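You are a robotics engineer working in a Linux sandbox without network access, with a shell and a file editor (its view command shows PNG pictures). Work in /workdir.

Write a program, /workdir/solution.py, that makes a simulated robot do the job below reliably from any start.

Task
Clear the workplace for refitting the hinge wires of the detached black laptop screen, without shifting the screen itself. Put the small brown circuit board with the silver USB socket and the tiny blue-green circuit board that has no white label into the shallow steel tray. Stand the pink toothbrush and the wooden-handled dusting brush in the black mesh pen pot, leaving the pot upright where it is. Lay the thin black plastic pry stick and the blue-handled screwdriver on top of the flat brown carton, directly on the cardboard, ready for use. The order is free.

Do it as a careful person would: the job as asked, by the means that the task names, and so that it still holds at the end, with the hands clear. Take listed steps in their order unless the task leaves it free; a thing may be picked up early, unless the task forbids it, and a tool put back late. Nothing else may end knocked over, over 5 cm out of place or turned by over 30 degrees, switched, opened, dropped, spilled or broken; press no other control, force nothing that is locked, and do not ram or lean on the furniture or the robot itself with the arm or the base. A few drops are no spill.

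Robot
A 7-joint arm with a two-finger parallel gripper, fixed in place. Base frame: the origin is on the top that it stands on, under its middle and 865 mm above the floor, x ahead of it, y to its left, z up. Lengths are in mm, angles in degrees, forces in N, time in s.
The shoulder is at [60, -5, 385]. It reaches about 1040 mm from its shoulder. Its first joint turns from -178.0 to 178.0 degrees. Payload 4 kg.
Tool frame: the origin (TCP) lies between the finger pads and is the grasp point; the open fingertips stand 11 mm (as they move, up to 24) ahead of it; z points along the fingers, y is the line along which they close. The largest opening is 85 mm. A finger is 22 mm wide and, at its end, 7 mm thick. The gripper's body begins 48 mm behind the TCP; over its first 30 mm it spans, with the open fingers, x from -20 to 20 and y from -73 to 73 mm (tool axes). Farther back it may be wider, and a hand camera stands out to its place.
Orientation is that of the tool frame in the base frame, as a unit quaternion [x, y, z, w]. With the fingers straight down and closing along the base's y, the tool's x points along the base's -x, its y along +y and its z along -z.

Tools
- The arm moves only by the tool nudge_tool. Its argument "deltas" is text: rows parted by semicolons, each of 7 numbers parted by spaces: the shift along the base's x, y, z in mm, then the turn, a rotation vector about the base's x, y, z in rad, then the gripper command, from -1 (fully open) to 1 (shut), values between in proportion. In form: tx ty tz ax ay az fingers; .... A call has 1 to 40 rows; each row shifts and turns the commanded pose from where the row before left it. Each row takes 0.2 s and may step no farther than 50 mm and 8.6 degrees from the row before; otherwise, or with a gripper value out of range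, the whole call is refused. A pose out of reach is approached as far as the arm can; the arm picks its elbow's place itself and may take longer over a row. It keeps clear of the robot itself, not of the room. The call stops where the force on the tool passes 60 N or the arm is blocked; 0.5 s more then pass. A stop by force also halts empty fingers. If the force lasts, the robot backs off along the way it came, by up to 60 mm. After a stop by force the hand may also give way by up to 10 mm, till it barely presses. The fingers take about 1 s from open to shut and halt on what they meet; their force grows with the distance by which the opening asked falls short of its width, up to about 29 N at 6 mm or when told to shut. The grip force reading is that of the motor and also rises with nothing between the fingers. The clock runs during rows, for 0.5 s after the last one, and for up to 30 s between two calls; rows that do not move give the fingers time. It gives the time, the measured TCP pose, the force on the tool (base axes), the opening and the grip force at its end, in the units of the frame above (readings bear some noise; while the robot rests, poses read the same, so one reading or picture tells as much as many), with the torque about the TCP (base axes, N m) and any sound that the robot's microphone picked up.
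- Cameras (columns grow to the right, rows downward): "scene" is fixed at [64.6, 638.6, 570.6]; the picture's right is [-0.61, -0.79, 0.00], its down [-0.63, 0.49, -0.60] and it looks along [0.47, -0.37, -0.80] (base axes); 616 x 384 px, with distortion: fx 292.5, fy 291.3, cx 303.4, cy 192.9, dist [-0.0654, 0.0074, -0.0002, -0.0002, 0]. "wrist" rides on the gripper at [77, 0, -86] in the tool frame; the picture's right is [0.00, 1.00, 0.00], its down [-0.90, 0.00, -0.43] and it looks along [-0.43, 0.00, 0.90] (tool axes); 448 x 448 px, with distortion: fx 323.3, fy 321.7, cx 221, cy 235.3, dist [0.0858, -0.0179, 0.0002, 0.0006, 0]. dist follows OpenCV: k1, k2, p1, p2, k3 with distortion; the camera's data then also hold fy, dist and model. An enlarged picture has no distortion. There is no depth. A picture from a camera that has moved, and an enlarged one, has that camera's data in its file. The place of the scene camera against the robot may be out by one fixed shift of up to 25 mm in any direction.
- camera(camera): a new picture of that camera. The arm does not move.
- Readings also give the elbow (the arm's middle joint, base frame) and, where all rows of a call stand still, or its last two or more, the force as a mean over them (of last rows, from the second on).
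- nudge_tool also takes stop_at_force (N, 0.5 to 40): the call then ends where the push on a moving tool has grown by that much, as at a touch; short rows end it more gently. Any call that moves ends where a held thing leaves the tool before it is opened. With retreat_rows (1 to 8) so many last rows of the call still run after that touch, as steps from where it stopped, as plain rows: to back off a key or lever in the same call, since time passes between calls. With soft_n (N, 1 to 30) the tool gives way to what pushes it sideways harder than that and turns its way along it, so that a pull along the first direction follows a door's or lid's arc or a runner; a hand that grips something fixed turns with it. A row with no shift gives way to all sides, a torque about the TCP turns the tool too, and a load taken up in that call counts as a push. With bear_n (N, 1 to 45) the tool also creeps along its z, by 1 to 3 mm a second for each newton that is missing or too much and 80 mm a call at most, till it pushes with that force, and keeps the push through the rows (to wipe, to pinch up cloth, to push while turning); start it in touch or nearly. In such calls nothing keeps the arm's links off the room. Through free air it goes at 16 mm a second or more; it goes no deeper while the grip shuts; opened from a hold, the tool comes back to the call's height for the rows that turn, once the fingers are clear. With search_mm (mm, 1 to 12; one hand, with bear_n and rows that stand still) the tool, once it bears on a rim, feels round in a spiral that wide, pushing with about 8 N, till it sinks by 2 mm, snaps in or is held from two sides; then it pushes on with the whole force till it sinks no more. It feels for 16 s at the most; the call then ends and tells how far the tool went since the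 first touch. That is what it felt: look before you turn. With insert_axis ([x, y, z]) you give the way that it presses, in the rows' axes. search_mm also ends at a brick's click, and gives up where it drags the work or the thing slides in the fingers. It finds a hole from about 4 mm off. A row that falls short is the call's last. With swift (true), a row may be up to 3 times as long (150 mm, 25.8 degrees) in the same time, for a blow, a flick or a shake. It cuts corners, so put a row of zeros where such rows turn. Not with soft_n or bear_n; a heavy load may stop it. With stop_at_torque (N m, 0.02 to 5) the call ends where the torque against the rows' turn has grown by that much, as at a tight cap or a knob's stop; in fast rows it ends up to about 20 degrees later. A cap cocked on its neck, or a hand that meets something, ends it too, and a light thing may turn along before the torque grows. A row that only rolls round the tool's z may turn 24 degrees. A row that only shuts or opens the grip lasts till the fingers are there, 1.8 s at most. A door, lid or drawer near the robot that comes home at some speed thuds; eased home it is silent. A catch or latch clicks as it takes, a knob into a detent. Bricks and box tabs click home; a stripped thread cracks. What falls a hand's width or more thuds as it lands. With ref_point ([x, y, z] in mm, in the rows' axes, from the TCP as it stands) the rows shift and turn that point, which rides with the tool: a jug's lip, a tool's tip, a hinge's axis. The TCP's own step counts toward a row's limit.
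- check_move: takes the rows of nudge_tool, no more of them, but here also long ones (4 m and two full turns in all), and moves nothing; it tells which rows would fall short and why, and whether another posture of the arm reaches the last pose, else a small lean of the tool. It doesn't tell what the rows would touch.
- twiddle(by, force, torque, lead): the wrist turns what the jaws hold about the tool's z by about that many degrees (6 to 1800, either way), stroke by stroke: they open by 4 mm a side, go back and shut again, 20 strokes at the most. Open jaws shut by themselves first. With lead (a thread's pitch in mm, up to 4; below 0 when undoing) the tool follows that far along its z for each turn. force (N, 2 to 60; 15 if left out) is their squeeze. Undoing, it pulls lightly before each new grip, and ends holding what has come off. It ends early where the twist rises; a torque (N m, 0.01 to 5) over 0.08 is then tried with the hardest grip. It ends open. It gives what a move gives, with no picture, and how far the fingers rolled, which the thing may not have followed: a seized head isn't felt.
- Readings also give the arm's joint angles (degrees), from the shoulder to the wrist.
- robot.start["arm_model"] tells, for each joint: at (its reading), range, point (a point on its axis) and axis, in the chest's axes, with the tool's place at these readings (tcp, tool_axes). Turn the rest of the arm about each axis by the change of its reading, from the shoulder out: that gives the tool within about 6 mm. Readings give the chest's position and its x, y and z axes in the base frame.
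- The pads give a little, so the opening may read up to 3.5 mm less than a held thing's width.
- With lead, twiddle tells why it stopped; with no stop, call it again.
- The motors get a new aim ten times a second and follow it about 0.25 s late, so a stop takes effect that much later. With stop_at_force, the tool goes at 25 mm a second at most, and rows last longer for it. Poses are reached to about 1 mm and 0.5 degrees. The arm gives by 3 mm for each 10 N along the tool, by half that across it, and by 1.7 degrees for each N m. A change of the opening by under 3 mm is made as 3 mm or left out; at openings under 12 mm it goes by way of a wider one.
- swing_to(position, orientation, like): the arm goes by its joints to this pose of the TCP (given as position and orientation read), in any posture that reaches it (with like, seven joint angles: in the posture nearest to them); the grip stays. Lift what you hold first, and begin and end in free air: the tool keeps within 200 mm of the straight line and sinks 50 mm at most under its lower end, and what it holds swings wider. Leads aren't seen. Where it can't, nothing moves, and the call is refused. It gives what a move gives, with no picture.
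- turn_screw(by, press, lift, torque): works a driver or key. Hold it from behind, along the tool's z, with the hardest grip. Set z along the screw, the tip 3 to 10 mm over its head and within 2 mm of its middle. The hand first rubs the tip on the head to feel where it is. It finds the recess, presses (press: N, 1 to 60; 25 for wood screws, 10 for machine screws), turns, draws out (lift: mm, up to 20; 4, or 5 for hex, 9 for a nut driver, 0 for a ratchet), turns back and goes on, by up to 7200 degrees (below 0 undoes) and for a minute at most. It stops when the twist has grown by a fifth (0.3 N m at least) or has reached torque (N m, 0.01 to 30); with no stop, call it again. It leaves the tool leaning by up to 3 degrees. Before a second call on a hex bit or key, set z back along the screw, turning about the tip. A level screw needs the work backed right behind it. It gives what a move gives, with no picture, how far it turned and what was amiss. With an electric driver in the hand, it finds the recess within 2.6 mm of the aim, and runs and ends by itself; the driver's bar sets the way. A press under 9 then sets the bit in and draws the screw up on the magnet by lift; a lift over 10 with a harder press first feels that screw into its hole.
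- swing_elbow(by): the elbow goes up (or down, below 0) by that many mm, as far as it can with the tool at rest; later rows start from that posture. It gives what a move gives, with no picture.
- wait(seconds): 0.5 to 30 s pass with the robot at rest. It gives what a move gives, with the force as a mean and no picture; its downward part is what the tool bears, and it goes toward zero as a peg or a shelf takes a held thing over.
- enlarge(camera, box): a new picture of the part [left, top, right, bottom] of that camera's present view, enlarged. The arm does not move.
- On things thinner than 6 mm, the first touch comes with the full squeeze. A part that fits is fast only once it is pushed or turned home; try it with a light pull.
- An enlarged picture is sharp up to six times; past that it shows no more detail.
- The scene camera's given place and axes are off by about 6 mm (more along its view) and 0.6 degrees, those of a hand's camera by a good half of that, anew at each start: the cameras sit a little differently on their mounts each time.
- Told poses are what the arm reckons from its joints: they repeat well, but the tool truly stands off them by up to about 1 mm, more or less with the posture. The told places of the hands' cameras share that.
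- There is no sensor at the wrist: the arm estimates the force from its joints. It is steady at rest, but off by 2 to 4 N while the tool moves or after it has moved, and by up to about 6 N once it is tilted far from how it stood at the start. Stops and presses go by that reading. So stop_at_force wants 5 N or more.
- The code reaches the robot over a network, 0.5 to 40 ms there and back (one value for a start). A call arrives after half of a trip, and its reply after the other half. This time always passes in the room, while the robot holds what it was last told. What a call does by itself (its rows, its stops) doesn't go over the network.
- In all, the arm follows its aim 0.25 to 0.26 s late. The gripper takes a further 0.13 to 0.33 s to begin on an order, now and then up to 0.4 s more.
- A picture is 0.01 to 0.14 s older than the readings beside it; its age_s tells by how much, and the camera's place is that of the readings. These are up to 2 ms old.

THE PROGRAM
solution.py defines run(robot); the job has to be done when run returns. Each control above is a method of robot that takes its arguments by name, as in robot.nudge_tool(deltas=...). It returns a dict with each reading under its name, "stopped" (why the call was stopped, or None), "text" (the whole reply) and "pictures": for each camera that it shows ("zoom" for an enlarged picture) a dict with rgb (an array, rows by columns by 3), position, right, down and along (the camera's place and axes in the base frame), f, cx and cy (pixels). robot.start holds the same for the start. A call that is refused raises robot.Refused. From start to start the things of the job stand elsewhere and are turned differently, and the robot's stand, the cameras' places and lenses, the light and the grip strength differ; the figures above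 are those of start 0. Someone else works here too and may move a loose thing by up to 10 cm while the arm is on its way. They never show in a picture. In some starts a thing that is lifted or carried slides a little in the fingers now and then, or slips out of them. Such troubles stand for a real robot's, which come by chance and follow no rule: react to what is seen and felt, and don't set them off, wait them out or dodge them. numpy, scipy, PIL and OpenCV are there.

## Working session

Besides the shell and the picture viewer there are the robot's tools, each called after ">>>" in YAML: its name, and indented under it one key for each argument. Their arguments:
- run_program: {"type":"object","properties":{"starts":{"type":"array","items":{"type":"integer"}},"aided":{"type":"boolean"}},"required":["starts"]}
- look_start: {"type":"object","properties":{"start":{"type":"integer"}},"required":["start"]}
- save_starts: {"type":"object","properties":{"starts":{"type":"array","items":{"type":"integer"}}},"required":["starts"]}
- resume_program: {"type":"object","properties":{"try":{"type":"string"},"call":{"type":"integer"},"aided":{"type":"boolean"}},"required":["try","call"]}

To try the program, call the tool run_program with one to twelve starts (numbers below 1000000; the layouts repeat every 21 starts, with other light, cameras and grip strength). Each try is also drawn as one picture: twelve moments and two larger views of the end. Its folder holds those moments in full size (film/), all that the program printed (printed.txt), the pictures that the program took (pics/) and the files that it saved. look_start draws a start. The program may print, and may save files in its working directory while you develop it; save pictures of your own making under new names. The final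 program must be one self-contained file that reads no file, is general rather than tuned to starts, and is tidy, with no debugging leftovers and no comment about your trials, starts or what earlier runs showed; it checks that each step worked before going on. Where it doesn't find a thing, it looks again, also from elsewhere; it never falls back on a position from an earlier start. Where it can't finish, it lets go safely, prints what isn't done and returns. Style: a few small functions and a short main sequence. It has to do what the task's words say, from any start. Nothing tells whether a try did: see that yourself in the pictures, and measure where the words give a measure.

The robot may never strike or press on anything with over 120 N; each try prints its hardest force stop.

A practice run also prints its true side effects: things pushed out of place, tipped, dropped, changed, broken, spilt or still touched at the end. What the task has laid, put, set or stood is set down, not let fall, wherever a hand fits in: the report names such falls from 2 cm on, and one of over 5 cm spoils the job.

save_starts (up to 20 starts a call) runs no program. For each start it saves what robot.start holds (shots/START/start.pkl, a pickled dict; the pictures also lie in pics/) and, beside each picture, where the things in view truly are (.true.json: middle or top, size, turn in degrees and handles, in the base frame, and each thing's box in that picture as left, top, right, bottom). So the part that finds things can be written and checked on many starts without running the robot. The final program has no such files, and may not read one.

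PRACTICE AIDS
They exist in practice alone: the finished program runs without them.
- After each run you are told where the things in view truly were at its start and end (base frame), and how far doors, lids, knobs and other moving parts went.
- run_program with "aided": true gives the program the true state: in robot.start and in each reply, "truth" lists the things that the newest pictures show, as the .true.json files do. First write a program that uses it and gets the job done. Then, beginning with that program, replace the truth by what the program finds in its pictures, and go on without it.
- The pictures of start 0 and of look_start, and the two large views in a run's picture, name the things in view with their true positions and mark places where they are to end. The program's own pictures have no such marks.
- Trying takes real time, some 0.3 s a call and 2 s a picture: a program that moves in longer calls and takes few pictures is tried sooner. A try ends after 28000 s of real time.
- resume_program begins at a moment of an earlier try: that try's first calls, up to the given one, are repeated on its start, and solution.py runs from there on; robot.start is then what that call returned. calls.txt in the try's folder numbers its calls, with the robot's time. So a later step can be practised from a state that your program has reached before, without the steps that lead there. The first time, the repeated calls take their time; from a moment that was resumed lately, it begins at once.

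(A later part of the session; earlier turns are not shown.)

```bash
cd /workdir && wc -l dev/*.py && cat dev/build.sh && cat dev/common.py
```

```text
    8 dev/a.py
  193 dev/aided_main.py
   22 dev/avg.py
   43 dev/base.py
   14 dev/cal.py
   34 dev/cols.py
   92 dev/common.py
   13 dev/crops.py
   33 dev/data.py
   84 dev/ev.py
   14 dev/exp.py
   16 dev/fp.py
   56 dev/harness.py
  163 dev/head.py
   13 dev/m.py
  292 dev/motion.py
   10 dev/show.py
   13 dev/sum.py
  213 dev/task.py
  267 dev/vision.py
 1593 total
#!/bin/sh
# build.sh [extra dev files...] ; without arguments builds the final program
cd /workdir/dev; cat common.py vision.py motion.py task.py "$@" > ../solution.py; python3 -c "import ast;ast.parse(open('/workdir/solution.py').read())"; wc -l ../solution.py
"""Clears the workplace round a detached laptop screen.

Lengths are in mm and angles in degrees, in the robot's base frame. A pose is
[x, y, z, heading, pitch, roll]: the heading is the side on which the hand's camera stands,
the pitch swings the fingers from straight down towards that side.
"""
from collections import Counter, namedtuple
from contextlib import suppress
from functools import partial

import cv2
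import numpy as np
from scipy.spatial.transform import Rotation

DESK, TRAY_FLOOR, TRAY_RIM, CARTON_TOP, SCREEN_TOP = -125.0, -121.0, -111.0, -70.0, -64.0
CARTON_HALF, SCREEN_HALF, TRAY_HALF = (216.5, 156.5), (104.0, 140.5), (46.0, 31.0)
POT_RADIUS, POT_HEIGHT, CAN_RADIUS, CAN_HEIGHT = 40.5, 98.0, 30.0, 245.0
SHOULDER, REACH = np.array([60.0, -5.0, 385.0]), 950
CAMERA, CAMERA_AXIS, CAMERA_TILT = np.array([77.0, 0.0, -86.0]), np.array([-0.43, 0.0, 0.9]), 25.5
FLIP = Rotation.from_euler("x", 180, degrees=True)
BATCH = 4000  # places that are matched at a time

Spot = namedtuple("Spot", "xy yaw z score", defaults=[1.0])


class Trouble(Exception):
    """A step did not work."""


# ---------------------------------------------------------------- geometry

def wrap(angle):
    return (angle + 180) % 360 - 180


def unit(angle):
    return np.stack([np.cos(np.radians(angle)), np.sin(np.radians(angle))], -1)


def turned(xy, angle):
    xy = np.asarray(xy)
    return xy[..., :1] * unit(angle) + xy[..., 1:2] * unit(angle + 90)


def length(vectors):
    return np.linalg.norm(vectors, axis=-1)


def azimuth(point):
    return np.degrees(np.arctan2(point[..., 1] - SHOULDER[1], point[..., 0] - SHOULDER[0]))


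def grid(*axes):
    return np.stack(np.meshgrid(*axes, indexing="ij"), -1).reshape(-1, len(axes))


def box_distance(xy, spot, half):
    """How far the points lie outside a rectangle (below 0: inside)."""
    beyond = np.abs(turned(xy - spot.xy, -spot.yaw)) - half
    return length(np.maximum(beyond, 0)) + np.minimum(beyond.max(-1), 0)


def rotation(pose):
    return Rotation.from_euler("ZXY", pose[..., [3, 5, 4]] * [1, 1, -1], degrees=True) * FLIP


def pose_with(point, where, heading, pitch, roll=0):
    """The pose that brings a point of the tool to a place."""
    pose = np.array([0, 0, 0, heading, pitch, roll], float)
    pose[:3] = where - rotation(pose).apply(point)
    pose[3] = azimuth(pose) + wrap(heading - azimuth(pose))
    return pose


def raised(pose, by):
    return pose + [0, 0, by, 0, 0, 0]


def path_through(poses, step):
    """Poses at most one step and 8 degrees apart, on straight lines through the given ones."""
    path = [poses[0]]
    for a, b in zip(poses, poses[1:]):
        count = np.ceil(max(0.1, length((b - a)[:3]) / step, np.abs(b - a)[3:].sum() / 8))
        path += list(np.linspace(a, b, int(count) + 1)[1:])


def fingertip(opening):
    """How far the fingertips stand ahead of the TCP."""
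    return float(np.interp(opening, [0, 20, 30, 42, 55, 70, 85], [24, 23.9, 23.3, 22, 19.9, 17, 12]))
```

```bash
cd /workdir && cat dev/vision.py
```

```text
# ---------------------------------------------------------------- pictures

def ramp(value, zero, one):
    return np.clip((value - zero) / (one - zero), 0, 1)


def log_colour(rgb):
    return np.log(cv2.GaussianBlur(rgb.astype(np.float32), (0, 0), 0.7) + 10)


def colour_maps(rgb, grey):
    """Maps of the colours that tell the things apart, balanced against the room's grey."""
    red, green, blue = np.moveaxis(log_colour(rgb) - grey, -1, 0)
    light, cool = (red + green + blue) / 3, blue - green
    warm = red - green - 0.45 * cool  # unchanged by the share of violet lamp light
    return {
        "any": np.dstack([light / 0.35, warm / 0.2]),
        "light": light / 0.25,
        "shade": -light / 0.2,
        "streak": ramp(cv2.morphologyEx(light, cv2.MORPH_BLACKHAT, np.ones((21, 21))), 0.05, 0.25),
        "steel": ramp(light, 0, 0.4) * ramp(abs(warm), 0.25, 0.12),
        "black": ramp(light, -0.05, -0.45) * ramp(abs(warm), 0.3, 0.15),
        "plain": ramp(abs(warm), 0.25, 0.1),
        "card": ramp(warm, 0.12, 0.2) * ramp(warm, 0.48, 0.38) * ramp(cool, 0, -0.1) * ramp(light, -0.25, 0.05),
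        "wood": ramp(warm, 0.08, 0.18) * ramp(warm, 0.7, 0.55) * ramp(cool, 0.1, -0.05),
        "brown": ramp(warm, 0.08, 0.25) * ramp(warm, 1.05, 0.85) * ramp(light, 0.55, 0.2),
        "orange": ramp(warm, 0.3, 0.42) * ramp(cool, -0.05, -0.2),
        "pink": ramp(warm, 0.4, 0.65) * ramp(cool, 0.1, 0.3),
        "teal": (ramp(warm, -0.03, -0.16) * ramp(cool, -0.38, -0.25) * ramp(warm - 0.8 * cool, -0.85, -0.6)
                 * ramp(light, -0.85, -0.6)),
        "blue": ramp(warm, -0.15, -0.45) * ramp(cool, -0.05, 0.1),
        "green": ramp(cool, -0.45, -0.65) * ramp(warm, 0.3, 0.15),
    }


class View:
    """A picture of the hand's camera; what the fingers hide reads as NaN."""

    def __init__(self, picture, pose, opening):
        self.rgb, self.pose, self.opening = picture["rgb"], pose, opening
        self.axes = np.array([picture["right"], picture["down"], picture["along"]])
        self.position, self.f = np.array(picture["position"]), picture["f"]
        self.centre = np.array([picture["cx"], picture["cy"]])
        self.shift, self.maps = np.zeros(3), None

    def pixels(self, points):
        local = (points - self.position) @ self.axes.T - self.shift
        return (self.centre + self.f * local[..., :2] / np.maximum(local[..., 2:], 1)).astype(np.float32)

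    def tool_pixels(self, points):
        return self.pixels(self.pose[:3] + rotation(self.pose).apply(points))

    def develop(self, grey, shift):
        self.shift = shift
        hidden = np.zeros(self.rgb.shape[:2], np.uint8)
        inner, tip = self.opening / 2 - 1, fingertip(self.opening) + 1
        pad = np.r_[grid([-12, 12], [inner, inner + 9], [tip, tip - 40]), grid([-9, 9], [inner + 18], [tip - 2])]
        links = np.r_[grid([-14, 14], [inner, inner + 24], [tip - 30]), grid([-20, 20], [0.7 * inner, 80], [-55])]
        for part in (pad, links):
            for side in (1, -1):
                hull = cv2.convexHull(self.tool_pixels(part * [1, side, 1]))
                cv2.fillConvexPoly(hidden, hull.round().astype(np.int32), 1)
        self.maps = colour_maps(self.rgb, grey)
        for image in self.maps.values():
            image[hidden > 0] = np.nan
        return self

    def sample(self, channel, points):
        """The channel's values at an (n, m, 3) array of points."""
        pixels = self.pixels(points)
        return np.concatenate([cv2.remap(self.maps[channel], pixels[k:k + BATCH], None, cv2.INTER_LINEAR,
                                         borderValue=(np.nan,) * 4) for k in range(0, len(pixels), BATCH)])


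def camera_shift(opened, shut):
    """The camera's error on its mount, from where the shut fingertips appear."""
    change = log_colour(opened.rgb) - log_colour(shut.rgb)
    change = np.minimum(np.abs(change - np.median(change[:200], axis=(0, 1))).sum(-1), 0.8)
    tip = shut.pose[:3] + rotation(shut.pose).apply([9.3, 0, 23.1])
    expected = shut.pixels(tip)
    left, top = expected.round().astype(int) - 60
    pattern = np.zeros((21, 49), np.float32)
    pattern[10, 9:40], pattern[11:, 9:40] = 0.5, 1
    fit = cv2.matchTemplate(change[top:top + 120, left:left + 120], pattern, cv2.TM_CCOEFF_NORMED)
    _, score, _, corner = cv2.minMaxLoc(fit)
    seen = np.add(corner, [left + 24, top + 10])
    depth = (tip - shut.position) @ shut.axes[2]
    return np.append((expected - seen) * depth / shut.f, 0) if score > 0.8 else None


# ---------------------------------------------------------------- what the things look like

Cue = namedtuple("Cue", "channel points normals reach", defaults=[None, 0])
Shape = namedtuple("Shape", "radius symmetry step distance sure cues")


def patch(channel, x0, x1, half, height, y=0):
    """This rectangle of the thing has the channel's colour."""
    return Cue(channel, grid(np.linspace(x0, x1, 5), y + np.linspace(-half, half, 3), [height]))


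def edges(channel, height, *corners):
    """Across each line (x0, y0, x1, y1) the channel falls from its left to its right."""
    points, normals = [], []
    for x0, y0, x1, y1 in corners:
        span = np.hypot(x1 - x0, y1 - y0)
        count = int(np.clip(span / 4, 4, 14))
        points += [(x0 + (x1 - x0) * s, y0 + (y1 - y0) * s, height) for s in (np.arange(count) + 0.5) / count]
        normals += [((y1 - y0) / span, (x0 - x1) / span, 0)] * count
    return Cue(channel, np.array(points), np.array(normals))


def sides(channel, x0, x1, half, height, y=0):
    return edges(channel, height, (x0, y - half, x1, y - half), (x1, y + half, x0, y + half))


def ends(channel, x0, x1, half, height, y=0):
    return edges(channel, height, (x1, y - half, x1, y + half), (x0, y + half, x0, y - half))


def rectangle(channel, x0, x1, half, height, y=0):
    return sides(channel, x0, x1, half, height, y), ends(channel, x0, x1, half, height, y)


def outline(x, y):
    return (-x, -y, x, -y), (x, -y, x, y), (x, y, -x, y), (-x, y, -x, -y)


def rings(channel, radius, *heights):
    """These circles round the thing's axis have the channel's colour."""
    return Cue(channel, np.array([(*radius * unit(angle), z) for z in heights for angle in range(0, 360, 12)]))


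def arc(channel, radius, height):
    """The channel falls outwards across this circle."""
    return Cue(channel, rings(channel, radius, height).points, rings(channel, 1, 0).points)


def broad(cue, reach):
    """The same cue, but comparing points farther from the edge."""
    return cue._replace(reach=reach)


SHAPES = {
    "carton": Shape(250, 180, 14, 480, 0.27, (
        Cue("card", grid(np.linspace(-205, 205, 14), np.linspace(-145, 145, 10), [0])),
        *(edges("card", 0, line) for line in outline(*CARTON_HALF)))),
    "screen": Shape(150, 180, 6, 480, 0.65, (
        patch("black", -55, 55, 100, 0), *rectangle("shade", -74, 74, 130, 0))),
    "can": Shape(30, 0, 5, 500, 0.6, (
        Cue("green", grid([-18, 18], [-18, 18], np.linspace(20, 100, 3))),
        Cue("green", grid([-18, 18], [-18, 18], np.linspace(140, 240, 3))), arc("green", 30, 243))),
    "pot": Shape(40, 0, 3, 380, 0.7, (
        rings("shade", 28, 2), rings("shade", 32, 30, 70), rings("streak", 39, 2, POT_HEIGHT), rings("plain", 36, 50),
        arc("shade", POT_RADIUS, POT_HEIGHT), broad(arc("shade", 42, 96), 5))),
    "tray": Shape(55, 180, 3, 260, 0.65, (
        patch("steel", -38, 38, 24, 4), *rectangle("light", -46, 46, 31, 5), *rectangle("any", -50, 50, 35, 13))),
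    "USB board": Shape(18, 360, 2.5, 200, 0.78, (
        patch("brown", 1, 14, 11, 1), patch("brown", -11, 0, 3.5, 1, 8), patch("plain", -14, -4.5, 4.5, 7, -5.5),
        *rectangle("any", -13.5, 16.5, 14, 1), *rectangle("any", -16.3, -2.3, 6.8, 7, -5.5))),
    "blue-green board": Shape(16, 180, 2.5, 200, 0.74, (
        patch("teal", -12, 12, 4.5, 1), edges("teal", 1, *outline(15, 6.8)), *rectangle("any", -15, 15, 6.8, 1))),
    "dusting brush": Shape(80, 360, 4, 280, 0.7, (
        patch("orange", -83, -71, 5, 11), patch("wood", -60, 30, 5, 12), patch("plain", 42, 72, 18, 13),
        patch("black", 81, 97, 18, 9), sides("any", 38, 77, 22.7, 10), *rectangle("shade", 77, 102, 25, 10),
        sides("any", -85, -10, 10.5, 7))),
    "toothbrush": Shape(70, 360, 3, 280, 0.65, (
        patch("pink", -40, -7, 3, 10), patch("pink", 26, 56, 1, 9), patch("orange", -70, -48, 4, 12),
        sides("pink", -40, 22, 6.3, 6), sides("pink", 32, 58, 3.5, 7), ends("any", -87, 87, 4, 6),
        ends("pink", -43, 61, 2.5, 10))),
    "pry stick": Shape(70, 180, 2.5, 280, 0.82, (
        Cue("streak", grid(np.linspace(-60, 60, 12), [0], [4])), broad(sides("shade", -66, 66, 3, 3), 4),
        *(broad(edges("streak", 2, (x, -np.sign(x), x, np.sign(x))), 12) for x in (-73, 73)),
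        patch("plain", -60, 60, 1, 4), *(broad(sides("shade", x, x + 44, 3, 3), 3) for x in (-66, -22, 22)),
        broad(ends("shade", -73, 73, 1, 2), 6))),
    "screwdriver": Shape(50, 360, 3, 280, 0.65, (
        patch("blue", -45, 6, 3, 9), *rectangle("blue", -50, 11.5, 5.5, 8), sides("shade", -61, -51, 5.5, 6),
        sides("any", 22, 56, 1.5, 6))),
}


# ---------------------------------------------------------------- matching

def placed(points, places):
    """A thing's points at each of the places (x, y, z, yaw)."""
    xy = places[:, None, :2] + turned(points[:, :2], places[:, None, 3])
    return np.dstack([xy, places[:, None, 2] + points[:, 2]])


def support(views, cue, places, reach, gain=1.5):
    """How well the views bear a cue out at each place, up to 1; hidden points count little."""
    if len(places) > BATCH:
        return np.concatenate([support(views, cue, places[k:k + BATCH], reach, gain) for k in range(0, len(places), BATCH)])
    if cue.normals is None:
        points = placed(cue.points, places)
        values = np.clip(np.hstack([view.sample(cue.channel, points) for view in views]), -1, 1)
    else:
        inner, outer = (placed(cue.points + side * max(reach, cue.reach) * cue.normals, places) for side in (-1, 1))
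        drop = np.hstack([view.sample(cue.channel, inner) - view.sample(cue.channel, outer) for view in views])
        values = np.tanh(gain * (length(drop) if drop.ndim == 3 else drop))
    doubt = 0.25 * np.isnan(values).sum(1) / len(views)
    return (np.nansum(values, 1) + 0.4 * doubt) / (np.isfinite(values).sum(1) + doubt)


def rate(views, shape, places, reach, gain=1.5):
    values = np.array([support(views, cue, places, reach, gain) for cue in shape.cues])
    return 0.7 * values.mean(0) + 0.3 * values.min(0)


def guesses(views, shape, ground, centre, radius, step):
    """Some distinct rough places, sought wherever the colour of the first cue shows."""
    middle = shape.cues[0].points.mean(0)
    span = np.arange(-radius - abs(middle[0]), radius + abs(middle[0]), step)
    xy = centre + grid(span, span)
    levels = [ground(xy + middle[0] * unit(angle)) for angle in range(0, 360, 90)]  # that part may overhang
    seeds = np.c_[xy, np.min(levels, 0), np.zeros(len(xy))]
    seeds = np.r_[seeds, np.c_[xy, np.max(levels, 0), np.zeros(len(xy))][np.ptp(levels, 0) > 0]]
    colours = np.hstack([view.sample(shape.cues[0].channel, seeds[:, None, :3] + [0, 0, middle[2]]) for view in views])
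    seen = np.isfinite(colours).sum(1)
    colour = np.nansum(np.clip(colours, -1, 1), 1) / np.maximum(seen, 1)
    colour[seen < min(2, len(views))] = 0
    yaws = np.arange(0, shape.symmetry or 1, np.degrees(1.5 * step / shape.radius))
    seeds = seeds[np.argsort(-colour)[:min(360000 // len(yaws), (colour > 0.3).sum())]]
    places = np.vstack([seeds + [*-turned(middle[:2], yaw), 0, yaw] for yaw in yaws])
    places = places[length(places[:, :2] - centre) < radius]
    if not len(places):
        return places
    places[:, 2], total = ground(places[:, :2]), np.zeros(len(places))
    for cue in shape.cues:
        total += support(views, cue, places, step)
        keep = total >= np.quantile(total, 0.7 if len(total) > 5000 else 0) - 0.05
        places, total = places[keep], total[keep]
    places, kept = places[np.argsort(-total)], []
    while len(places) and len(kept) < 20:
        kept.append(places[0])
        apart = length(places[:, :2] - places[0, :2]) > max(2.5 * step, shape.radius / 4)
        places = places[apart | (abs(wrap(places[:, 3] - places[0, 3])) > 30)]
    return np.array(kept)


def refine(views, shape, places):
    """Climbs from each place to where the shape's edges are sharpest; gives spots, best first."""
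    pixel = (views[0].position[2] - places[0, 2]) / views[0].f
    moves = grid([0, -1, 1], [0, -1, 1], [0], [0, -1, 1] if shape.symmetry else [0]) * [1, 1, 0, 80 / shape.radius]
    for step in shape.step * np.repeat([1, 0.5, 0.25, 0.1], 3):
        tries = places[:, None] + step * moves
        tries[..., :2] = places[:, None, :2] + turned(step * moves[:, :2], places[:, None, 3])
        scores = rate(views, shape, tries.reshape(-1, 4), max(step, 1.2 * pixel), 0.5).reshape(len(places), -1)
        places = tries[np.arange(len(places)), scores.argmax(1)]
    scores = rate(views, shape, places, max(2 * pixel, shape.step / 2))
    return [Spot(places[k, :2], places[k, 3], places[k, 2], scores[k]) for k in np.argsort(-scores)]


def detect(views, shape, ground, centre, radius):
    """The likeliest spots of a shape near a point, best first. ground(xy) gives the height that it lies at."""
    pixel = (views[0].position[2] - DESK) / views[0].f
    places = guesses(views, shape, ground, centre, radius, max(shape.step, 2 * pixel))
    return refine(views, shape, places) if len(places) else []


def track(view, shape, spot):
    """The best match close to where a thing was just seen."""
    xy = spot.xy + turned(grid(np.linspace(-0.4, 0.4, 5) * shape.radius, [-6, 0, 6]), spot.yaw)
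    return refine([view], shape, np.c_[xy, np.tile([spot.z, spot.yaw], (len(xy), 1))])[0]
```

```bash
cd /workdir && cat dev/motion.py
```

```text
# ---------------------------------------------------------------- how the things are gripped

# A grip: its point and turn on the thing, the opening before, the opening asked and the width then held.
Grip = namedtuple("Grip", "x y turn opening squeeze width cost pitch roll", defaults=[0, 0, 0])
# A thing: where it belongs, its size, the best pitch of the hand, the depth that the fingers get, its grips.
Thing = namedtuple("Thing", "goal size pitch bite grips")

THINGS = {
    "USB board": Thing("tray", (33, 28, 7), 12, 5, [Grip(-9.3, -5.5, t, 30, 0, 13.5) for t in (0, 90, 180, 270)]),
    "blue-green board": Thing("tray", (30, 14, 3), 12, 0.5, [
        *(Grip(0, 0, t, 40, 27, 29) for t in (90, 270)), *(Grip(0, 0, t, 24, 11, 12.9, 30) for t in (0, 180))]),
    "dusting brush": Thing("pot", (199, 51, 13), 0, 13, [Grip(48, 0, 0, 66, 0, 46.5)]),
    "toothbrush": Thing("pot", (175, 20, 15), 0, 13, [Grip(36, 0, 0, 30, 0, 12.5)]),
    "pry stick": Thing("carton", (150, 6, 5), 6, 5, [
        Grip(x, 0, t, 20, 0, 6, abs(x) / 4) for x in (0, -18, 18, -36, 36) for t in (0, 180)]),
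    "screwdriver": Thing("carton", (125, 11, 11), 6, 10, [
        Grip(x, 0, t, 25, 0, 10.5, abs(x + 18) / 4) for x in (-18, -32, -5) for t in (0, 180)]),
}


def grip_pose(thing, grip, spot, opening):
    """The pose in which the fingertips just touch the ground on either side of the thing."""
    heading, side = spot.yaw + grip.turn, np.sign(grip.pitch)
    ahead = min(11, thing.bite / 2 / max(np.tan(np.radians(abs(grip.pitch))), 1e-3))
    xy = spot.xy + turned([grip.x, grip.y], spot.yaw) - side * ahead * unit(heading)
    z = spot.z + (opening / 2 + 7) * abs(np.sin(np.radians(grip.roll)))
    return pose_with([-11 * side, 0, fingertip(opening)], [*xy, z], heading, grip.pitch, grip.roll)


def spine(thing, grip):
    """Points along a held thing, from its foot to its head, in the tool's frame."""
    pose = grip_pose(thing, grip, Spot(np.zeros(2), 0, 0), grip.width)
    points = grid(np.linspace(-0.5, 0.5, 7) * thing.size[0], [0], [thing.size[2] / 2])
    return rotation(pose).inv().apply(points - pose[:3])


def fingerprints(pose, opening):
    """Points on the ends of both fingers."""
    across = np.outer([-1, 1], opening / 2 + np.array([-1, 3.5, 8])).ravel()
    return pose[:3] + rotation(pose).apply(grid(np.linspace(-11, 11, 5), across, [fingertip(opening)]))


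# ---------------------------------------------------------------- the room

class Room:
    """Where things were last seen, and the heights and obstacles that follow from that."""

    def __init__(self):
        self.spots, self.pot_filled = {}, False

    def outside(self, name, half, xy):
        return box_distance(xy, self.spots[name], half) if name in self.spots else np.full(xy.shape[:-1], np.inf)

    def height(self, xy):
        screen, carton = self.outside("screen", SCREEN_HALF, xy), self.outside("carton", CARTON_HALF, xy)
        tray = self.outside("tray", TRAY_HALF, xy)
        return np.select([screen < 0, carton < 0, tray < 0, tray < 4],
                         [SCREEN_TOP, CARTON_TOP, TRAY_FLOOR, TRAY_RIM], DESK)

    def seat(self, name, xy):
        """The height at which a thing would lie at these points; NaN where it is not sought."""
        if name in ("carton", "screen", "can"):
            return np.full(len(xy), SCREEN_TOP if name == "screen" else CARTON_TOP)
        if name in ("pot", "tray"):
            return np.where(self.height(xy) < CARTON_TOP, DESK, np.nan)
        if name == "pry stick":  # the screen's black rim looks just like it
            return np.where(self.outside("screen", SCREEN_HALF, xy) > 8, self.height(xy), np.nan)
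        return self.height(xy)

    def posts(self):
        """The tall obstacles, as (xy, radius, top)."""
        if "can" in self.spots:
            yield self.spots["can"].xy, CAN_RADIUS, CARTON_TOP + CAN_HEIGHT
        if "pot" in self.spots:
            xy = self.spots["pot"].xy
            yield xy, POT_RADIUS + 2, DESK + POT_HEIGHT + 3
            if self.pot_filled:
                yield xy + 55 * unit(azimuth(xy)), 40, DESK + 185

    def clearance(self, points):
        xy, z = points[..., :2], points[..., 2]
        beside_carton = np.maximum(self.outside("carton", CARTON_HALF, xy) - 4, 0)
        gaps = [z - DESK + 8, np.hypot(beside_carton, np.maximum(z - CARTON_TOP, 0)) + 8]
        gaps += [np.hypot(np.maximum(length(xy - centre) - radius, 0), np.maximum(z - top, 0))
                 for centre, radius, top in self.posts()]
        return np.min(gaps, axis=0)


# ---------------------------------------------------------------- the arm

Load = namedtuple("Load", "name grip origin")


class Arm:
    """Moves the hand, keeps it clear of the room and notices when what it holds is lost."""

    def __init__(self, robot, room):
        self.robot, self.room, self.command, self.load = robot, room, -1.0, None
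        self.read(robot.start, azimuth(np.array(robot.start["position"])) + robot.start["joint angles"][6])

    def read(self, reply, heading):
        yaw, roll, pitch = (Rotation.from_quat(reply["orientation"]) * FLIP).as_euler("ZXY", degrees=True)
        self.pose = np.array([*reply["position"], heading + wrap(yaw - heading), -pitch, roll])
        self.width, self.joints, self.stopped = reply["gripper_width"], reply["joint angles"], reply.get("stopped")

    def send(self, path, **options):
        turns = rotation(path)
        rows = np.c_[np.diff(path[:, :3], axis=0), (turns[1:] * turns[:-1].inv()).as_rotvec()]
        deltas = ";".join(" ".join(f"{value:.4f}" for value in (*row, self.command)) for row in rows)
        self.read(self.robot.nudge_tool(deltas=deltas, **options), path[len(path) // 2, 3])
        name, grip, _ = self.load or (None,) * 3
        if grip and self.width < grip.width - min(5, (grip.width - grip.squeeze) / 2):
            self.load = None
            self.room.spots[name] = Spot(self.pose[:2], 0, self.room.height(self.pose[:2]))
            raise Trouble(f"the {name} slipped out")

    def fingers(self, opening):
        command = float(np.clip(1 - opening / 42.7, -1, 1))
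        if command != self.command:
            self.command = command
            self.send(np.array([self.pose, self.pose]))

    def move(self, *poses, step=40):
        path = path_through([self.pose, *poses], step)
        for k in range(1, len(path), 40):
            self.send(path[k - 1:k + 40])
            if np.abs(self.pose - path[k:k + 40][-1]).max() > 12:
                raise Trouble(f"the arm fell short ({self.stopped})")

    def feel(self, *poses, step=3, force=5):
        """Moves slowly through the poses; tells whether a touch ended that."""
        self.send(path_through([self.pose, *poses], step), stop_at_force=force)
        return bool(self.stopped)

    def margins(self, poses, opening, loaded=False):
        """How far each pose is from an obstacle or from the limits of the arm."""
        balls = [(0, 0, z, 45) for z in range(-110, -340, -45)] + [(80, 0, -95, 28)]
        for side in (-1, 1):
            balls += [(0, side * (opening / 2 + 10), 0, 12), (0, side * max(42, opening / 2 + 8), -48, 25),
                      (55, side * 28, -160, 28)]
        if loaded:
            thing = THINGS[self.load.name]
            balls += [(*point, thing.size[1] / 3) for point in spine(thing, self.load.grip)]
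        balls, axes = np.array(balls), rotation(poses).as_matrix()
        gaps = self.room.clearance(poses[:, None, :3] + np.einsum("nij,kj->nki", axes, balls[:, :3])) - balls[:, 3]
        stretch = length(poses[:, :3] - 309.5 * axes[:, :, 2] - SHOULDER)
        return np.min([gaps.min(1), 740 - stretch, stretch - 270, 170 - abs(poses[:, 3] - azimuth(poses))], axis=0)

    def choose(self, poses, costs, opening):
        """The index of the cheapest pose that is free to be reached from above."""
        poses = np.array(poses)
        margins = np.minimum(self.margins(poses, opening), self.margins(raised(poses, 40), opening))
        if margins.max() < 6:
            raise Trouble("no pose is within reach and clear")
        costs = np.array(costs) + abs(poses[:, 3] - azimuth(poses)) / 15 + np.maximum(18 - margins, 0) ** 2
        return int(np.argmin(np.where(margins < 6, np.inf, costs)))

    def spare(self, route):
        """The least room to spare on a route; near its ends, it may be as tight as they are."""
        margins = self.margins(path_through([self.pose, *route], 16), self.width, bool(self.load))
        growth = 3.0 * np.arange(len(margins))
        return (margins - np.minimum(np.minimum(margins[0] + growth, margins[-1] + growth[::-1]), 24)).min()

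    def cross_to(self, goal):
        """Goes to a pose by the lowest route that is clear."""
        routes, outward = [], np.r_[100 * unit(azimuth((self.pose + goal) / 2)), 0, 0, 0, 0]
        for height in range(-15, 340, 45):
            a, b = (raised(pose, max(height - pose[2], 0)) for pose in (self.pose, goal))
            routes += [[a, b, goal], [a, (a + b) / 2 + outward, b, goal]]
        spare = np.array([self.spare(route) for route in routes])
        if spare.max() < -24:
            raise Trouble("no route is clear")
        self.move(*routes[np.argmax(spare >= min(spare.max(), 0) - 2)])

    def travel(self, goal):
        """Goes to a pose with the elbow up; the hand swings level or back only in the arm's plane."""
        if abs(self.joints[2]) > 20:
            self.read(self.robot.swing_elbow(by=200), self.pose[3])
        for pose in (self.pose, goal):
            if pose[4] > 50:
                self.cross_to(np.r_[pose[:3], azimuth(pose), 35, 0])
        self.cross_to(goal)

    def let_go(self, opening):
        """Opens the fingers and draws them back."""
        self.load = None
        self.fingers(opening)
        self.move(raised(self.pose, 20) - np.r_[rotation(self.pose).apply([0, 0, 65]), 0, 0, 0], step=18)


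# ---------------------------------------------------------------- the eye

class Eye:
    """Finds things with the hand's camera and enters them in the room."""

    SWEEPS = [(590, 530), (700, 440), (500, 440)]  # the camera's distance from the shoulder, and its height

    def __init__(self, arm, room):
        self.arm, self.room, self.sweeps = arm, room, 0
        self.grey, self.shift, self.overview, self.view = None, np.zeros(3), [], None

    def snap(self):
        rows, columns = self.arm.robot.start["pictures"]["wrist"]["rgb"].shape[:2]
        reply = self.arm.robot.enlarge(camera="wrist", box=[0, 0, columns, rows])
        return View(reply["pictures"]["zoom"], self.arm.pose, self.arm.width)

    def survey(self):
        """Takes a row of pictures from high up, each time from elsewhere."""
        radius, height = self.SWEEPS[self.sweeps % len(self.SWEEPS)]
        self.sweeps, views, headings = self.sweeps + 1, [], np.linspace(-33, 81, 7)
        self.arm.fingers(85)
        for heading in headings if azimuth(self.arm.pose) < headings.mean() else headings[::-1]:
            where = [*(SHOULDER[:2] + radius * unit(heading)), height]
            self.arm.travel(pose_with(CAMERA, where, heading, CAMERA_TILT + max(radius - 600, 0) / 12))
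            views.append(self.snap())
        if self.grey is None:
            self.grey = np.median([log_colour(view.rgb[:280]) for view in views], axis=(0, 1, 2))
        self.overview = [view.develop(self.grey, self.shift) for view in views]

    def look(self, spot, distance):
        """Looks at a spot from as nearly above it as the room allows."""
        self.arm.fingers(85)
        options = grid([0, 60, 130, 220], [0, -40, 40], np.arange(-20, 25, 5))
        poses = [pose_with(CAMERA + (distance + farther) * CAMERA_AXIS, [*spot.xy, spot.z],
                           azimuth(spot.xy) + turn, CAMERA_TILT + tilt) for farther, turn, tilt in options]
        self.arm.travel(poses[self.arm.choose(poses, abs(options) @ [0.25, 0.2, 1], 85)])
        self.view = self.snap().develop(self.grey, self.shift)
        return self.view

    def calibrate(self, spots):
        """Measures the camera's error, with light cardboard behind the fingertips."""
        for spot in spots:
            opened = self.look(spot._replace(xy=spot.xy + 45 * unit(azimuth(spot.xy))), 480)
            self.arm.fingers(0)
            opened.shift = np.zeros(3)
            shift = camera_shift(opened, self.snap())
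            if shift is not None:
                self.shift = shift
                self.overview = [view.develop(self.grey, shift) for view in self.overview]
                return
        raise Trouble("the camera could not be calibrated")

    def search(self, views, name, centre=SHOULDER[:2], radius=REACH):
        return detect(views, SHAPES[name], partial(self.room.seat, name), centre, radius)

    def make_out(self, name, *region):
        """Finds a large thing in the survey, or failing that in another."""
        for attempt in range(len(self.SWEEPS)):
            if attempt or not self.overview:
                self.survey()
            spots = self.search(self.overview, name, *region)
            if spots and spots[0].score > SHAPES[name].sure:
                self.room.spots[name] = spots[0]
                return spots[0]
        raise Trouble(f"the {name} was not found")

    def leads(self, name):
        """Places worth a close look: where the thing last was, then what one survey or another suggests."""
        stale = name in self.room.spots
        if stale:
            yield self.room.spots[name]
        for fresh in (stale, True):
            if fresh:
                self.survey()
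            tried = []
            for spot in self.search(self.overview, name):
                if len(tried) < 4 and spot.score > 0.42 and all(length(spot.xy - xy) > 60 for xy in tried):
                    tried.append(spot.xy)
                    yield spot

    def find(self, name):
        """Looks closely wherever the thing may be, until it is seen for certain."""
        shape = SHAPES[name]
        for lead in self.leads(name):
            with suppress(Trouble):
                spots = self.search([self.look(lead, shape.distance)], name, lead.xy, 130)
                if spots and spots[0].score > shape.sure:
                    self.room.spots[name] = spots[0]
                    return spots[0]
        raise Trouble(f"the {name} was not found")

    def still_there(self, name):
        """Checks, from where the hand is, that a thing has stayed put, and refines its spot."""
        self.view = self.snap().develop(self.grey, self.shift)
        old = self.room.spots[name]
        new = track(self.view, SHAPES[name], old)
        if new.score < SHAPES[name].sure - 0.2:
            return False
        self.room.spots[name] = new
        return length(new.xy - old.xy) < 10 and abs(new.yaw - old.yaw) < 10
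```

```bash
cd /workdir && cat dev/task.py; cat dev/harness.py
```

```text
# ---------------------------------------------------------------- where to grip and where to lay

def clutter(view, spot, prints):
    """For each set of fingerprints, the share that falls on something other than bare ground."""
    around = np.c_[spot.xy + grid(np.arange(-50, 51, 5), np.arange(-50, 51, 5)), np.full(21 * 21, spot.z)]
    bare = np.nanmedian(view.sample("any", around[None])[0], axis=0)
    return np.nan_to_num(ramp(length(view.sample("any", prints) - bare), 0.6, 1.2), nan=0.3).mean(1)


def bare_cardboard(views, carton):
    """Spots on the carton with room for a tool, best first."""
    places = grid(np.arange(-200, 201, 12), np.arange(-132, 133, 12), [CARTON_TOP], carton.yaw + np.arange(0, 180, 30))
    places[:, :2] = carton.xy + turned(places[:, :2], carton.yaw)
    near, far = (support(views, Cue("card", grid(np.linspace(-x, x, 30), np.linspace(-y, y, 9), [0])), places, 0)
                 for x, y in ((84, 20), (96, 38)))
    scores = 0.85 * near + 0.15 * far
    return [Spot(places[k, :2], places[k, 3], CARTON_TOP, scores[k]) for k in np.argsort(-scores)[:120]]


def crowding(room, name, spot, pose, opening):
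    """How closely a board laid here, or the fingers, would come to the tray's wall or to another thing."""
    outline = spot.xy + turned(grid([-0.5, 0, 0.5], [-0.5, 0, 0.5]) * THINGS[name].size[:2], spot.yaw)
    points = np.r_[outline, fingerprints(pose, opening)[:, :2]]
    gaps = [room.outside(other, np.divide(THINGS[other].size[:2], 2), points) for other in THINGS if other != name]
    return max(7 - np.min([-room.outside("tray", TRAY_HALF, points), *gaps]), 0) ** 2


# ---------------------------------------------------------------- the steps

class Worker:
    """Does and checks the steps of the job."""

    def __init__(self, robot):
        self.room = Room()
        self.arm = Arm(robot, self.room)
        self.eye = Eye(self.arm, self.room)
        self.tries, self.troubles = Counter(), (Trouble, robot.Refused)

    def explore(self):
        """Calibrates the camera and finds what things lie on and what the hand has to avoid."""
        self.arm.move(raised(self.arm.pose, max(300 - self.arm.pose[2], 0)))
        carton = self.eye.make_out("carton")
        self.eye.calibrate(bare_cardboard(self.eye.overview, carton)[::30])
        self.eye.make_out("screen", self.eye.make_out("carton").xy, 250)
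        for name in ("can", "pot"):
            with suppress(Trouble):
                self.eye.find(name)

    def find_pot(self):
        """The pot; once things stand in it, it is known by its place and its rim."""
        if "pot" in self.room.spots:
            self.eye.look(self.room.spots["pot"], SHAPES["pot"].distance)
            if self.eye.still_there("pot"):
                return self.room.spots["pot"]
        return self.eye.find("pot")

    def plan_grip(self, name, spot):
        thing, thin = THINGS[name], THINGS[name].bite < 2  # a thin board is only caught by a corner of the fingers
        grips = [grip._replace(pitch=pitch, roll=roll, cost=grip.cost + 20 * self.tries[name, grip[:3]])
                 for grip in thing.grips for pitch in range(-24, 43, 6) if abs(pitch) > 8 or not thin
                 for roll in ([0] if thin else [0, -8, 8, -16, 16])]
        poses = [grip_pose(thing, grip, spot, grip.opening) for grip in grips]
        prints = np.array([fingerprints(pose, grip.opening) for pose, grip in zip(poses, grips)])
        blocked = (self.room.height(prints[..., :2]) > prints[..., 2] + 7).any(1)
        costs = [grip.cost + abs(grip.pitch - thing.pitch) + 5 * abs(grip.roll) for grip in grips]
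        costs += 100 * clutter(self.eye.view, spot, prints) + 1000 * blocked
        k = self.arm.choose(poses, costs, max(grip.opening for grip in thing.grips))
        if blocked[k]:
            raise Trouble(f"there is no room for the fingers beside the {name}")
        return grips[k]

    def close_in(self, name):
        """Brings the open fingers to just above a thing, checking on the way that it stays put."""
        for _ in range(4):
            grip = self.plan_grip(name, self.eye.find(name))
            self.arm.fingers(grip.opening)

            def pose():
                return grip_pose(THINGS[name], grip, self.room.spots[name], grip.opening)

            self.arm.travel(raised(pose(), 35))
            if self.eye.still_there(name):
                self.arm.move(raised(pose(), 15))
                if self.eye.still_there(name):
                    self.arm.move(raised(pose(), 13))
                    return grip, pose()
            self.arm.let_go(grip.opening)
        raise Trouble(f"the {name} did not stay where it was seen")

    def pick(self, name):
        arm, (grip, pose) = self.arm, self.close_in(name)
        self.tries[name, grip[:3]] += 1
        if not arm.feel(raised(pose, -9)) or arm.pose[2] > pose[2] + 3 + THINGS[name].bite / 2:
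            raise Trouble(f"the fingers did not meet the ground beside the {name}")
        if not grip.squeeze:
            arm.move(raised(arm.pose, 0.7 + fingertip(grip.width) - fingertip(grip.opening)))
        arm.fingers(grip.squeeze)
        if abs(arm.width - grip.width) > (0.7 if grip.squeeze else 3):
            arm.let_go(grip.opening)
            raise Trouble(f"the fingers missed the {name}")
        arm.load = Load(name, grip, self.room.spots[name])
        arm.move(raised(pose, 15), step=5)
        arm.move(raised(pose, 40), step=15)
        self.tries[name, grip[:3]] -= 1

    def lay(self, spots, cost, slack=7):
        """Sets the held thing down at the cheapest spot; it is released only where it has touched."""
        arm, (name, grip, _) = self.arm, self.arm.load
        opening = grip.width + 9
        options = [(spot, tilt) for spot in spots for tilt in (0, 6, -6, 12, -12)]
        poses = [grip_pose(THINGS[name], grip._replace(pitch=grip.pitch + tilt), spot, opening) for spot, tilt in options]
        k = arm.choose(poses, [cost(spot, pose, opening) + 6 * abs(tilt) for (spot, tilt), pose in zip(options, poses)], opening)
        arm.travel(raised(poses[k], 20))
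        if not arm.feel(raised(poses[k], -9)) or arm.pose[2] > poses[k][2] + slack:
            raise Trouble(f"the {name} did not come to rest where it should")
        arm.move(raised(arm.pose, 0.7))
        self.room.spots[name] = options[k][0]
        arm.let_go(opening)

    def put_in_tray(self, name):
        tray = self.eye.find("tray")
        self.pick(name)
        spots = [Spot(tray.xy + turned(xy, tray.yaw), tray.yaw + turn, TRAY_FLOOR)
                 for xy in grid([-22, -18, 18, 22], [-3, 0, 3]) for turn in range(0, 360, 30)]
        self.lay(spots, lambda spot, pose, opening: crowding(self.room, name, spot, pose, opening)
                 - length(spot.xy - tray.xy) / 2)

    def lay_on_carton(self, name):
        carton = self.room.spots["carton"]
        spots = bare_cardboard([self.eye.look(carton, SHAPES["carton"].distance)], carton)
        self.pick(name)
        origin = self.arm.load.origin
        self.lay(spots + [spot._replace(yaw=spot.yaw + 180) for spot in spots],
                 lambda spot, pose, opening: 2000 * (1 - spot.score) + length(spot.xy - origin.xy) / 20)

    def stand_in_pot(self, name):
        """Lowers a brush handle first, leaning away from the robot; the toothbrush goes beside the other."""
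        arm, pot = self.arm, self.find_pot()
        self.pick(name)
        grip, heading = arm.load.grip, azimuth(pot.xy)
        foot, side = spine(THINGS[name], grip)[0], (-1) ** self.tries[name, "pot"]
        self.tries[name, "pot"] += 1
        way = ([(-10, 0, 120, 10), (-12, 6, 70, 10), (-10, 21, 50, 10), (-10, 21, 17, 12), (-10, 21, 2, 12)]
               if name == "toothbrush" else [(-10, 0, 120, 10), (-10, 0, 75, 10), (-16, 0, 17, 22), (-16, 0, 2, 22)])
        above, *inside, bottom = [
            pose_with(foot, [*(pot.xy + turned([x, side * y], heading)), DESK + z], heading, grip.pitch + 90 - lean)
            for x, y, z, lean in way]
        arm.travel(above)
        if not arm.feel(*inside, step=5, force=8):
            arm.feel(bottom)
        if arm.pose[2] > bottom[2] + 20:
            arm.move(above, step=12)
            raise Trouble(f"the {name} did not reach the bottom of the pot")
        self.room.pot_filled = True
        arm.let_go(grip.opening)
        arm.move(raised(arm.pose, 60))

    def is_done(self, name):
        """Looks whether a thing is where it belongs."""
        goal = THINGS[name].goal
        with suppress(*self.troubles):
            if goal == "pot":
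                pot = self.find_pot()
                channel, share = ("pink", 0.025) if name == "toothbrush" else ("wood", 0.09)
                mouth = np.vstack([rings(channel, radius, POT_HEIGHT).points for radius in range(8, 37, 4)])
                return support([self.eye.view], Cue(channel, mouth), np.array([[*pot.xy, DESK, 0]]), 0)[0] > share
            if goal == "tray":
                self.eye.find("tray")
            spot = self.eye.find(name)
            ends = spot.xy + np.outer([-0.3, 0.3], THINGS[name].size[0] * unit(spot.yaw))
            return (self.room.height(ends) == (TRAY_FLOOR if goal == "tray" else CARTON_TOP)).all()
        return False

    def free_hand(self):
        """Leaves the hand empty and clear; what it still holds goes back where it came from."""
        with suppress(*self.troubles):
            if self.arm.load:
                return self.lay([self.arm.load.origin], lambda *_: 0, slack=20)
        with suppress(*self.troubles):
            if self.arm.load:
                self.arm.feel(raised(self.arm.pose, DESK - self.arm.pose[2]), step=(self.arm.pose[2] - DESK) / 39)
            self.arm.let_go(self.arm.width + 12)

    def see_to(self, name):
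        """Brings a thing to where it belongs; one that fell there is taken up again and set down."""
        goal = THINGS[name].goal
        step = {"tray": self.put_in_tray, "pot": self.stand_in_pot, "carton": self.lay_on_carton}[goal]
        for attempt in range(4):
            try:
                step(name)
                settled = True
            except self.troubles as trouble:
                print(f"{name}: {trouble}")
                self.free_hand()
                settled = goal == "pot" or attempt >= 2
            if settled and self.is_done(name):
                return


def run(robot):
    worker, left = Worker(robot), list(THINGS)
    try:
        worker.explore()
        for _ in range(2):
            for name in left:
                worker.see_to(name)
            left = [name for name in reversed(THINGS) if not worker.is_done(name)][::-1]
            if not left:
                break
    except worker.troubles as trouble:
        print(trouble)
        worker.free_hand()
    print("Not done: " + ", ".join(f"the {name} is not in its place" for name in left) if left else "All done.")


# ================= development harness (not part of the final program)
import pickle, time, traceback
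TN={'carton':'flat carton','can':'foam cleaner can','pot':'pen pot','tray':'steel screw tray','USB board':'brown USB socket board','blue-green board':'small green circuit board','dusting brush':'dusting brush','toothbrush':'pink toothbrush','pry stick':'plastic pry stick','screwdriver':'small cross screwdriver'}
LOG=open('log.txt','w'); PICS=[]; TRUTH={}; STATE={'tag':'','t':0}
def log(*a): LOG.write(' '.join(map(str,a))+'\n'); LOG.flush()
_print=print
def print(*a): log('PRINT',*a); _print('[%.0f]'%STATE['t'],*a)
def R0(x): return np.round(np.asarray(x,float)).astype(int).tolist()
def note_truth(reply,held=None):
    out=''
    for t in reply.get('truth') or []:
        o=TRUTH.get(t['name']); TRUTH[t['name']]=t
        if o and 'yaw' in t and 'centre' in t and t['name']!=held and length(np.subtract(t['centre'],o['centre']))>3.5: out+=' MOVED %s %s->%s yaw %s->%s tilt %s'%(t['name'],o['centre'],t['centre'],o['yaw'],t['yaw'],t.get('tilt'))
    return out
_read=Arm.read
def read(s,reply,heading):
    _read(s,reply,heading); STATE['t']=reply['t']; held=s.load and TN[s.load.name]; extra=note_truth(reply,held)
    if held in TRUTH: t=TRUTH[held]; extra+=' rel %s yaw %.0f tilt %s'%(R0(rotation(s.pose).inv().apply(t['centre']-s.pose[:3])),wrap(t['yaw']-s.pose[3]),t.get('tilt'))
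    log('   ',reply['t'],R0(s.pose),'w',s.width,reply['finger_force'],'q',R0(s.joints),(s.stopped or '')[:44],extra)
Arm.read=read
def snap(s):
    reply=s.arm.robot.enlarge(camera='wrist',box=[0,0,448,448]); e=note_truth(reply); e and log('    pic',e)
    p=dict(reply['pictures']['zoom']); p.update(pose=s.arm.pose.copy(),width=s.arm.width,tag=STATE['tag'],truth=reply.get('truth'),shift=s.shift,grey=s.grey,spots={k:tuple(v) for k,v in s.room.spots.items()})
    p['rgb']=cv2.imencode('.png',p['rgb'])[1]; PICS.append(p)
    return View(reply['pictures']['zoom'],s.arm.pose,s.arm.width)
Eye.snap=snap
def err(name,sp):
    t=TRUTH.get(TN.get(name))
    if not t: return ''
    sym=SHAPES[name].symmetry; return 'err %s %.1f'%(turned(sp.xy-t['centre'][:2],-t.get('yaw',0)).round(1),(sp.yaw-t['yaw']+sym/2)%sym-sym/2 if sym else 0)
def traced(cls,fn,tag=None,after=None):
    f=getattr(cls,fn)
    def g(s,*a,**k):
        old=STATE['tag']; name=a[0] if a and isinstance(a[0],str) else ''
        if tag: STATE['tag']=tag+(':'+TN.get(name,name) if name else '')
        try: r=f(s,*a,**k)
        except Exception as e: log('!',fn,name,repr(e)); raise
        finally: STATE['tag']=old
        log(fn,name,after(s,a,r) if after else ''); return r
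    setattr(cls,fn,g)
traced(Eye,'survey','survey'); traced(Eye,'calibrate','calib',lambda s,a,r:s.shift.round(1)); traced(Eye,'find','look',lambda s,a,r:'%.2f %s'%(r.score,err(a[0],r)))
traced(Eye,'search',None,lambda s,a,r:'%s n%d pic%d %s'%(a[1],len(a[0]),len(PICS)-1,' '.join('%.2f@%s'%(p.score,R0(p.xy)) for p in r[:3])))
_track=track
def track(view,shape,spot): r=_track(view,shape,spot); log('track %.2f moved %s %.1f pic%d'%(r.score,turned(r.xy-spot.xy,-spot.yaw).round(1),r.yaw-spot.yaw,len(PICS)-1)); return r
traced(Eye,'still_there','hover',lambda s,a,r:'%s %s'%(r,err(a[0],s.room.spots[a[0]])))
traced(Worker,'plan_grip',None,lambda s,a,r:tuple(map(float,r))); traced(Worker,'is_done','check',lambda s,a,r:r); traced(Worker,'pick'); traced(Worker,'lay'); traced(Worker,'see_to','job'); traced(Worker,'free_hand')
_feel=Arm.feel
def feel(s,*p,**k): r=_feel(s,*p,**k); log('feel',r,'%.1f above end'%(s.pose[2]-p[-1][2])); return r
Arm.feel=feel
_run=run
def run(robot):
    t0=time.process_time()
    try: _run(robot)
    finally: pickle.dump(PICS,open('pics.pkl','wb')); log('cpu',time.process_time()-t0)
```

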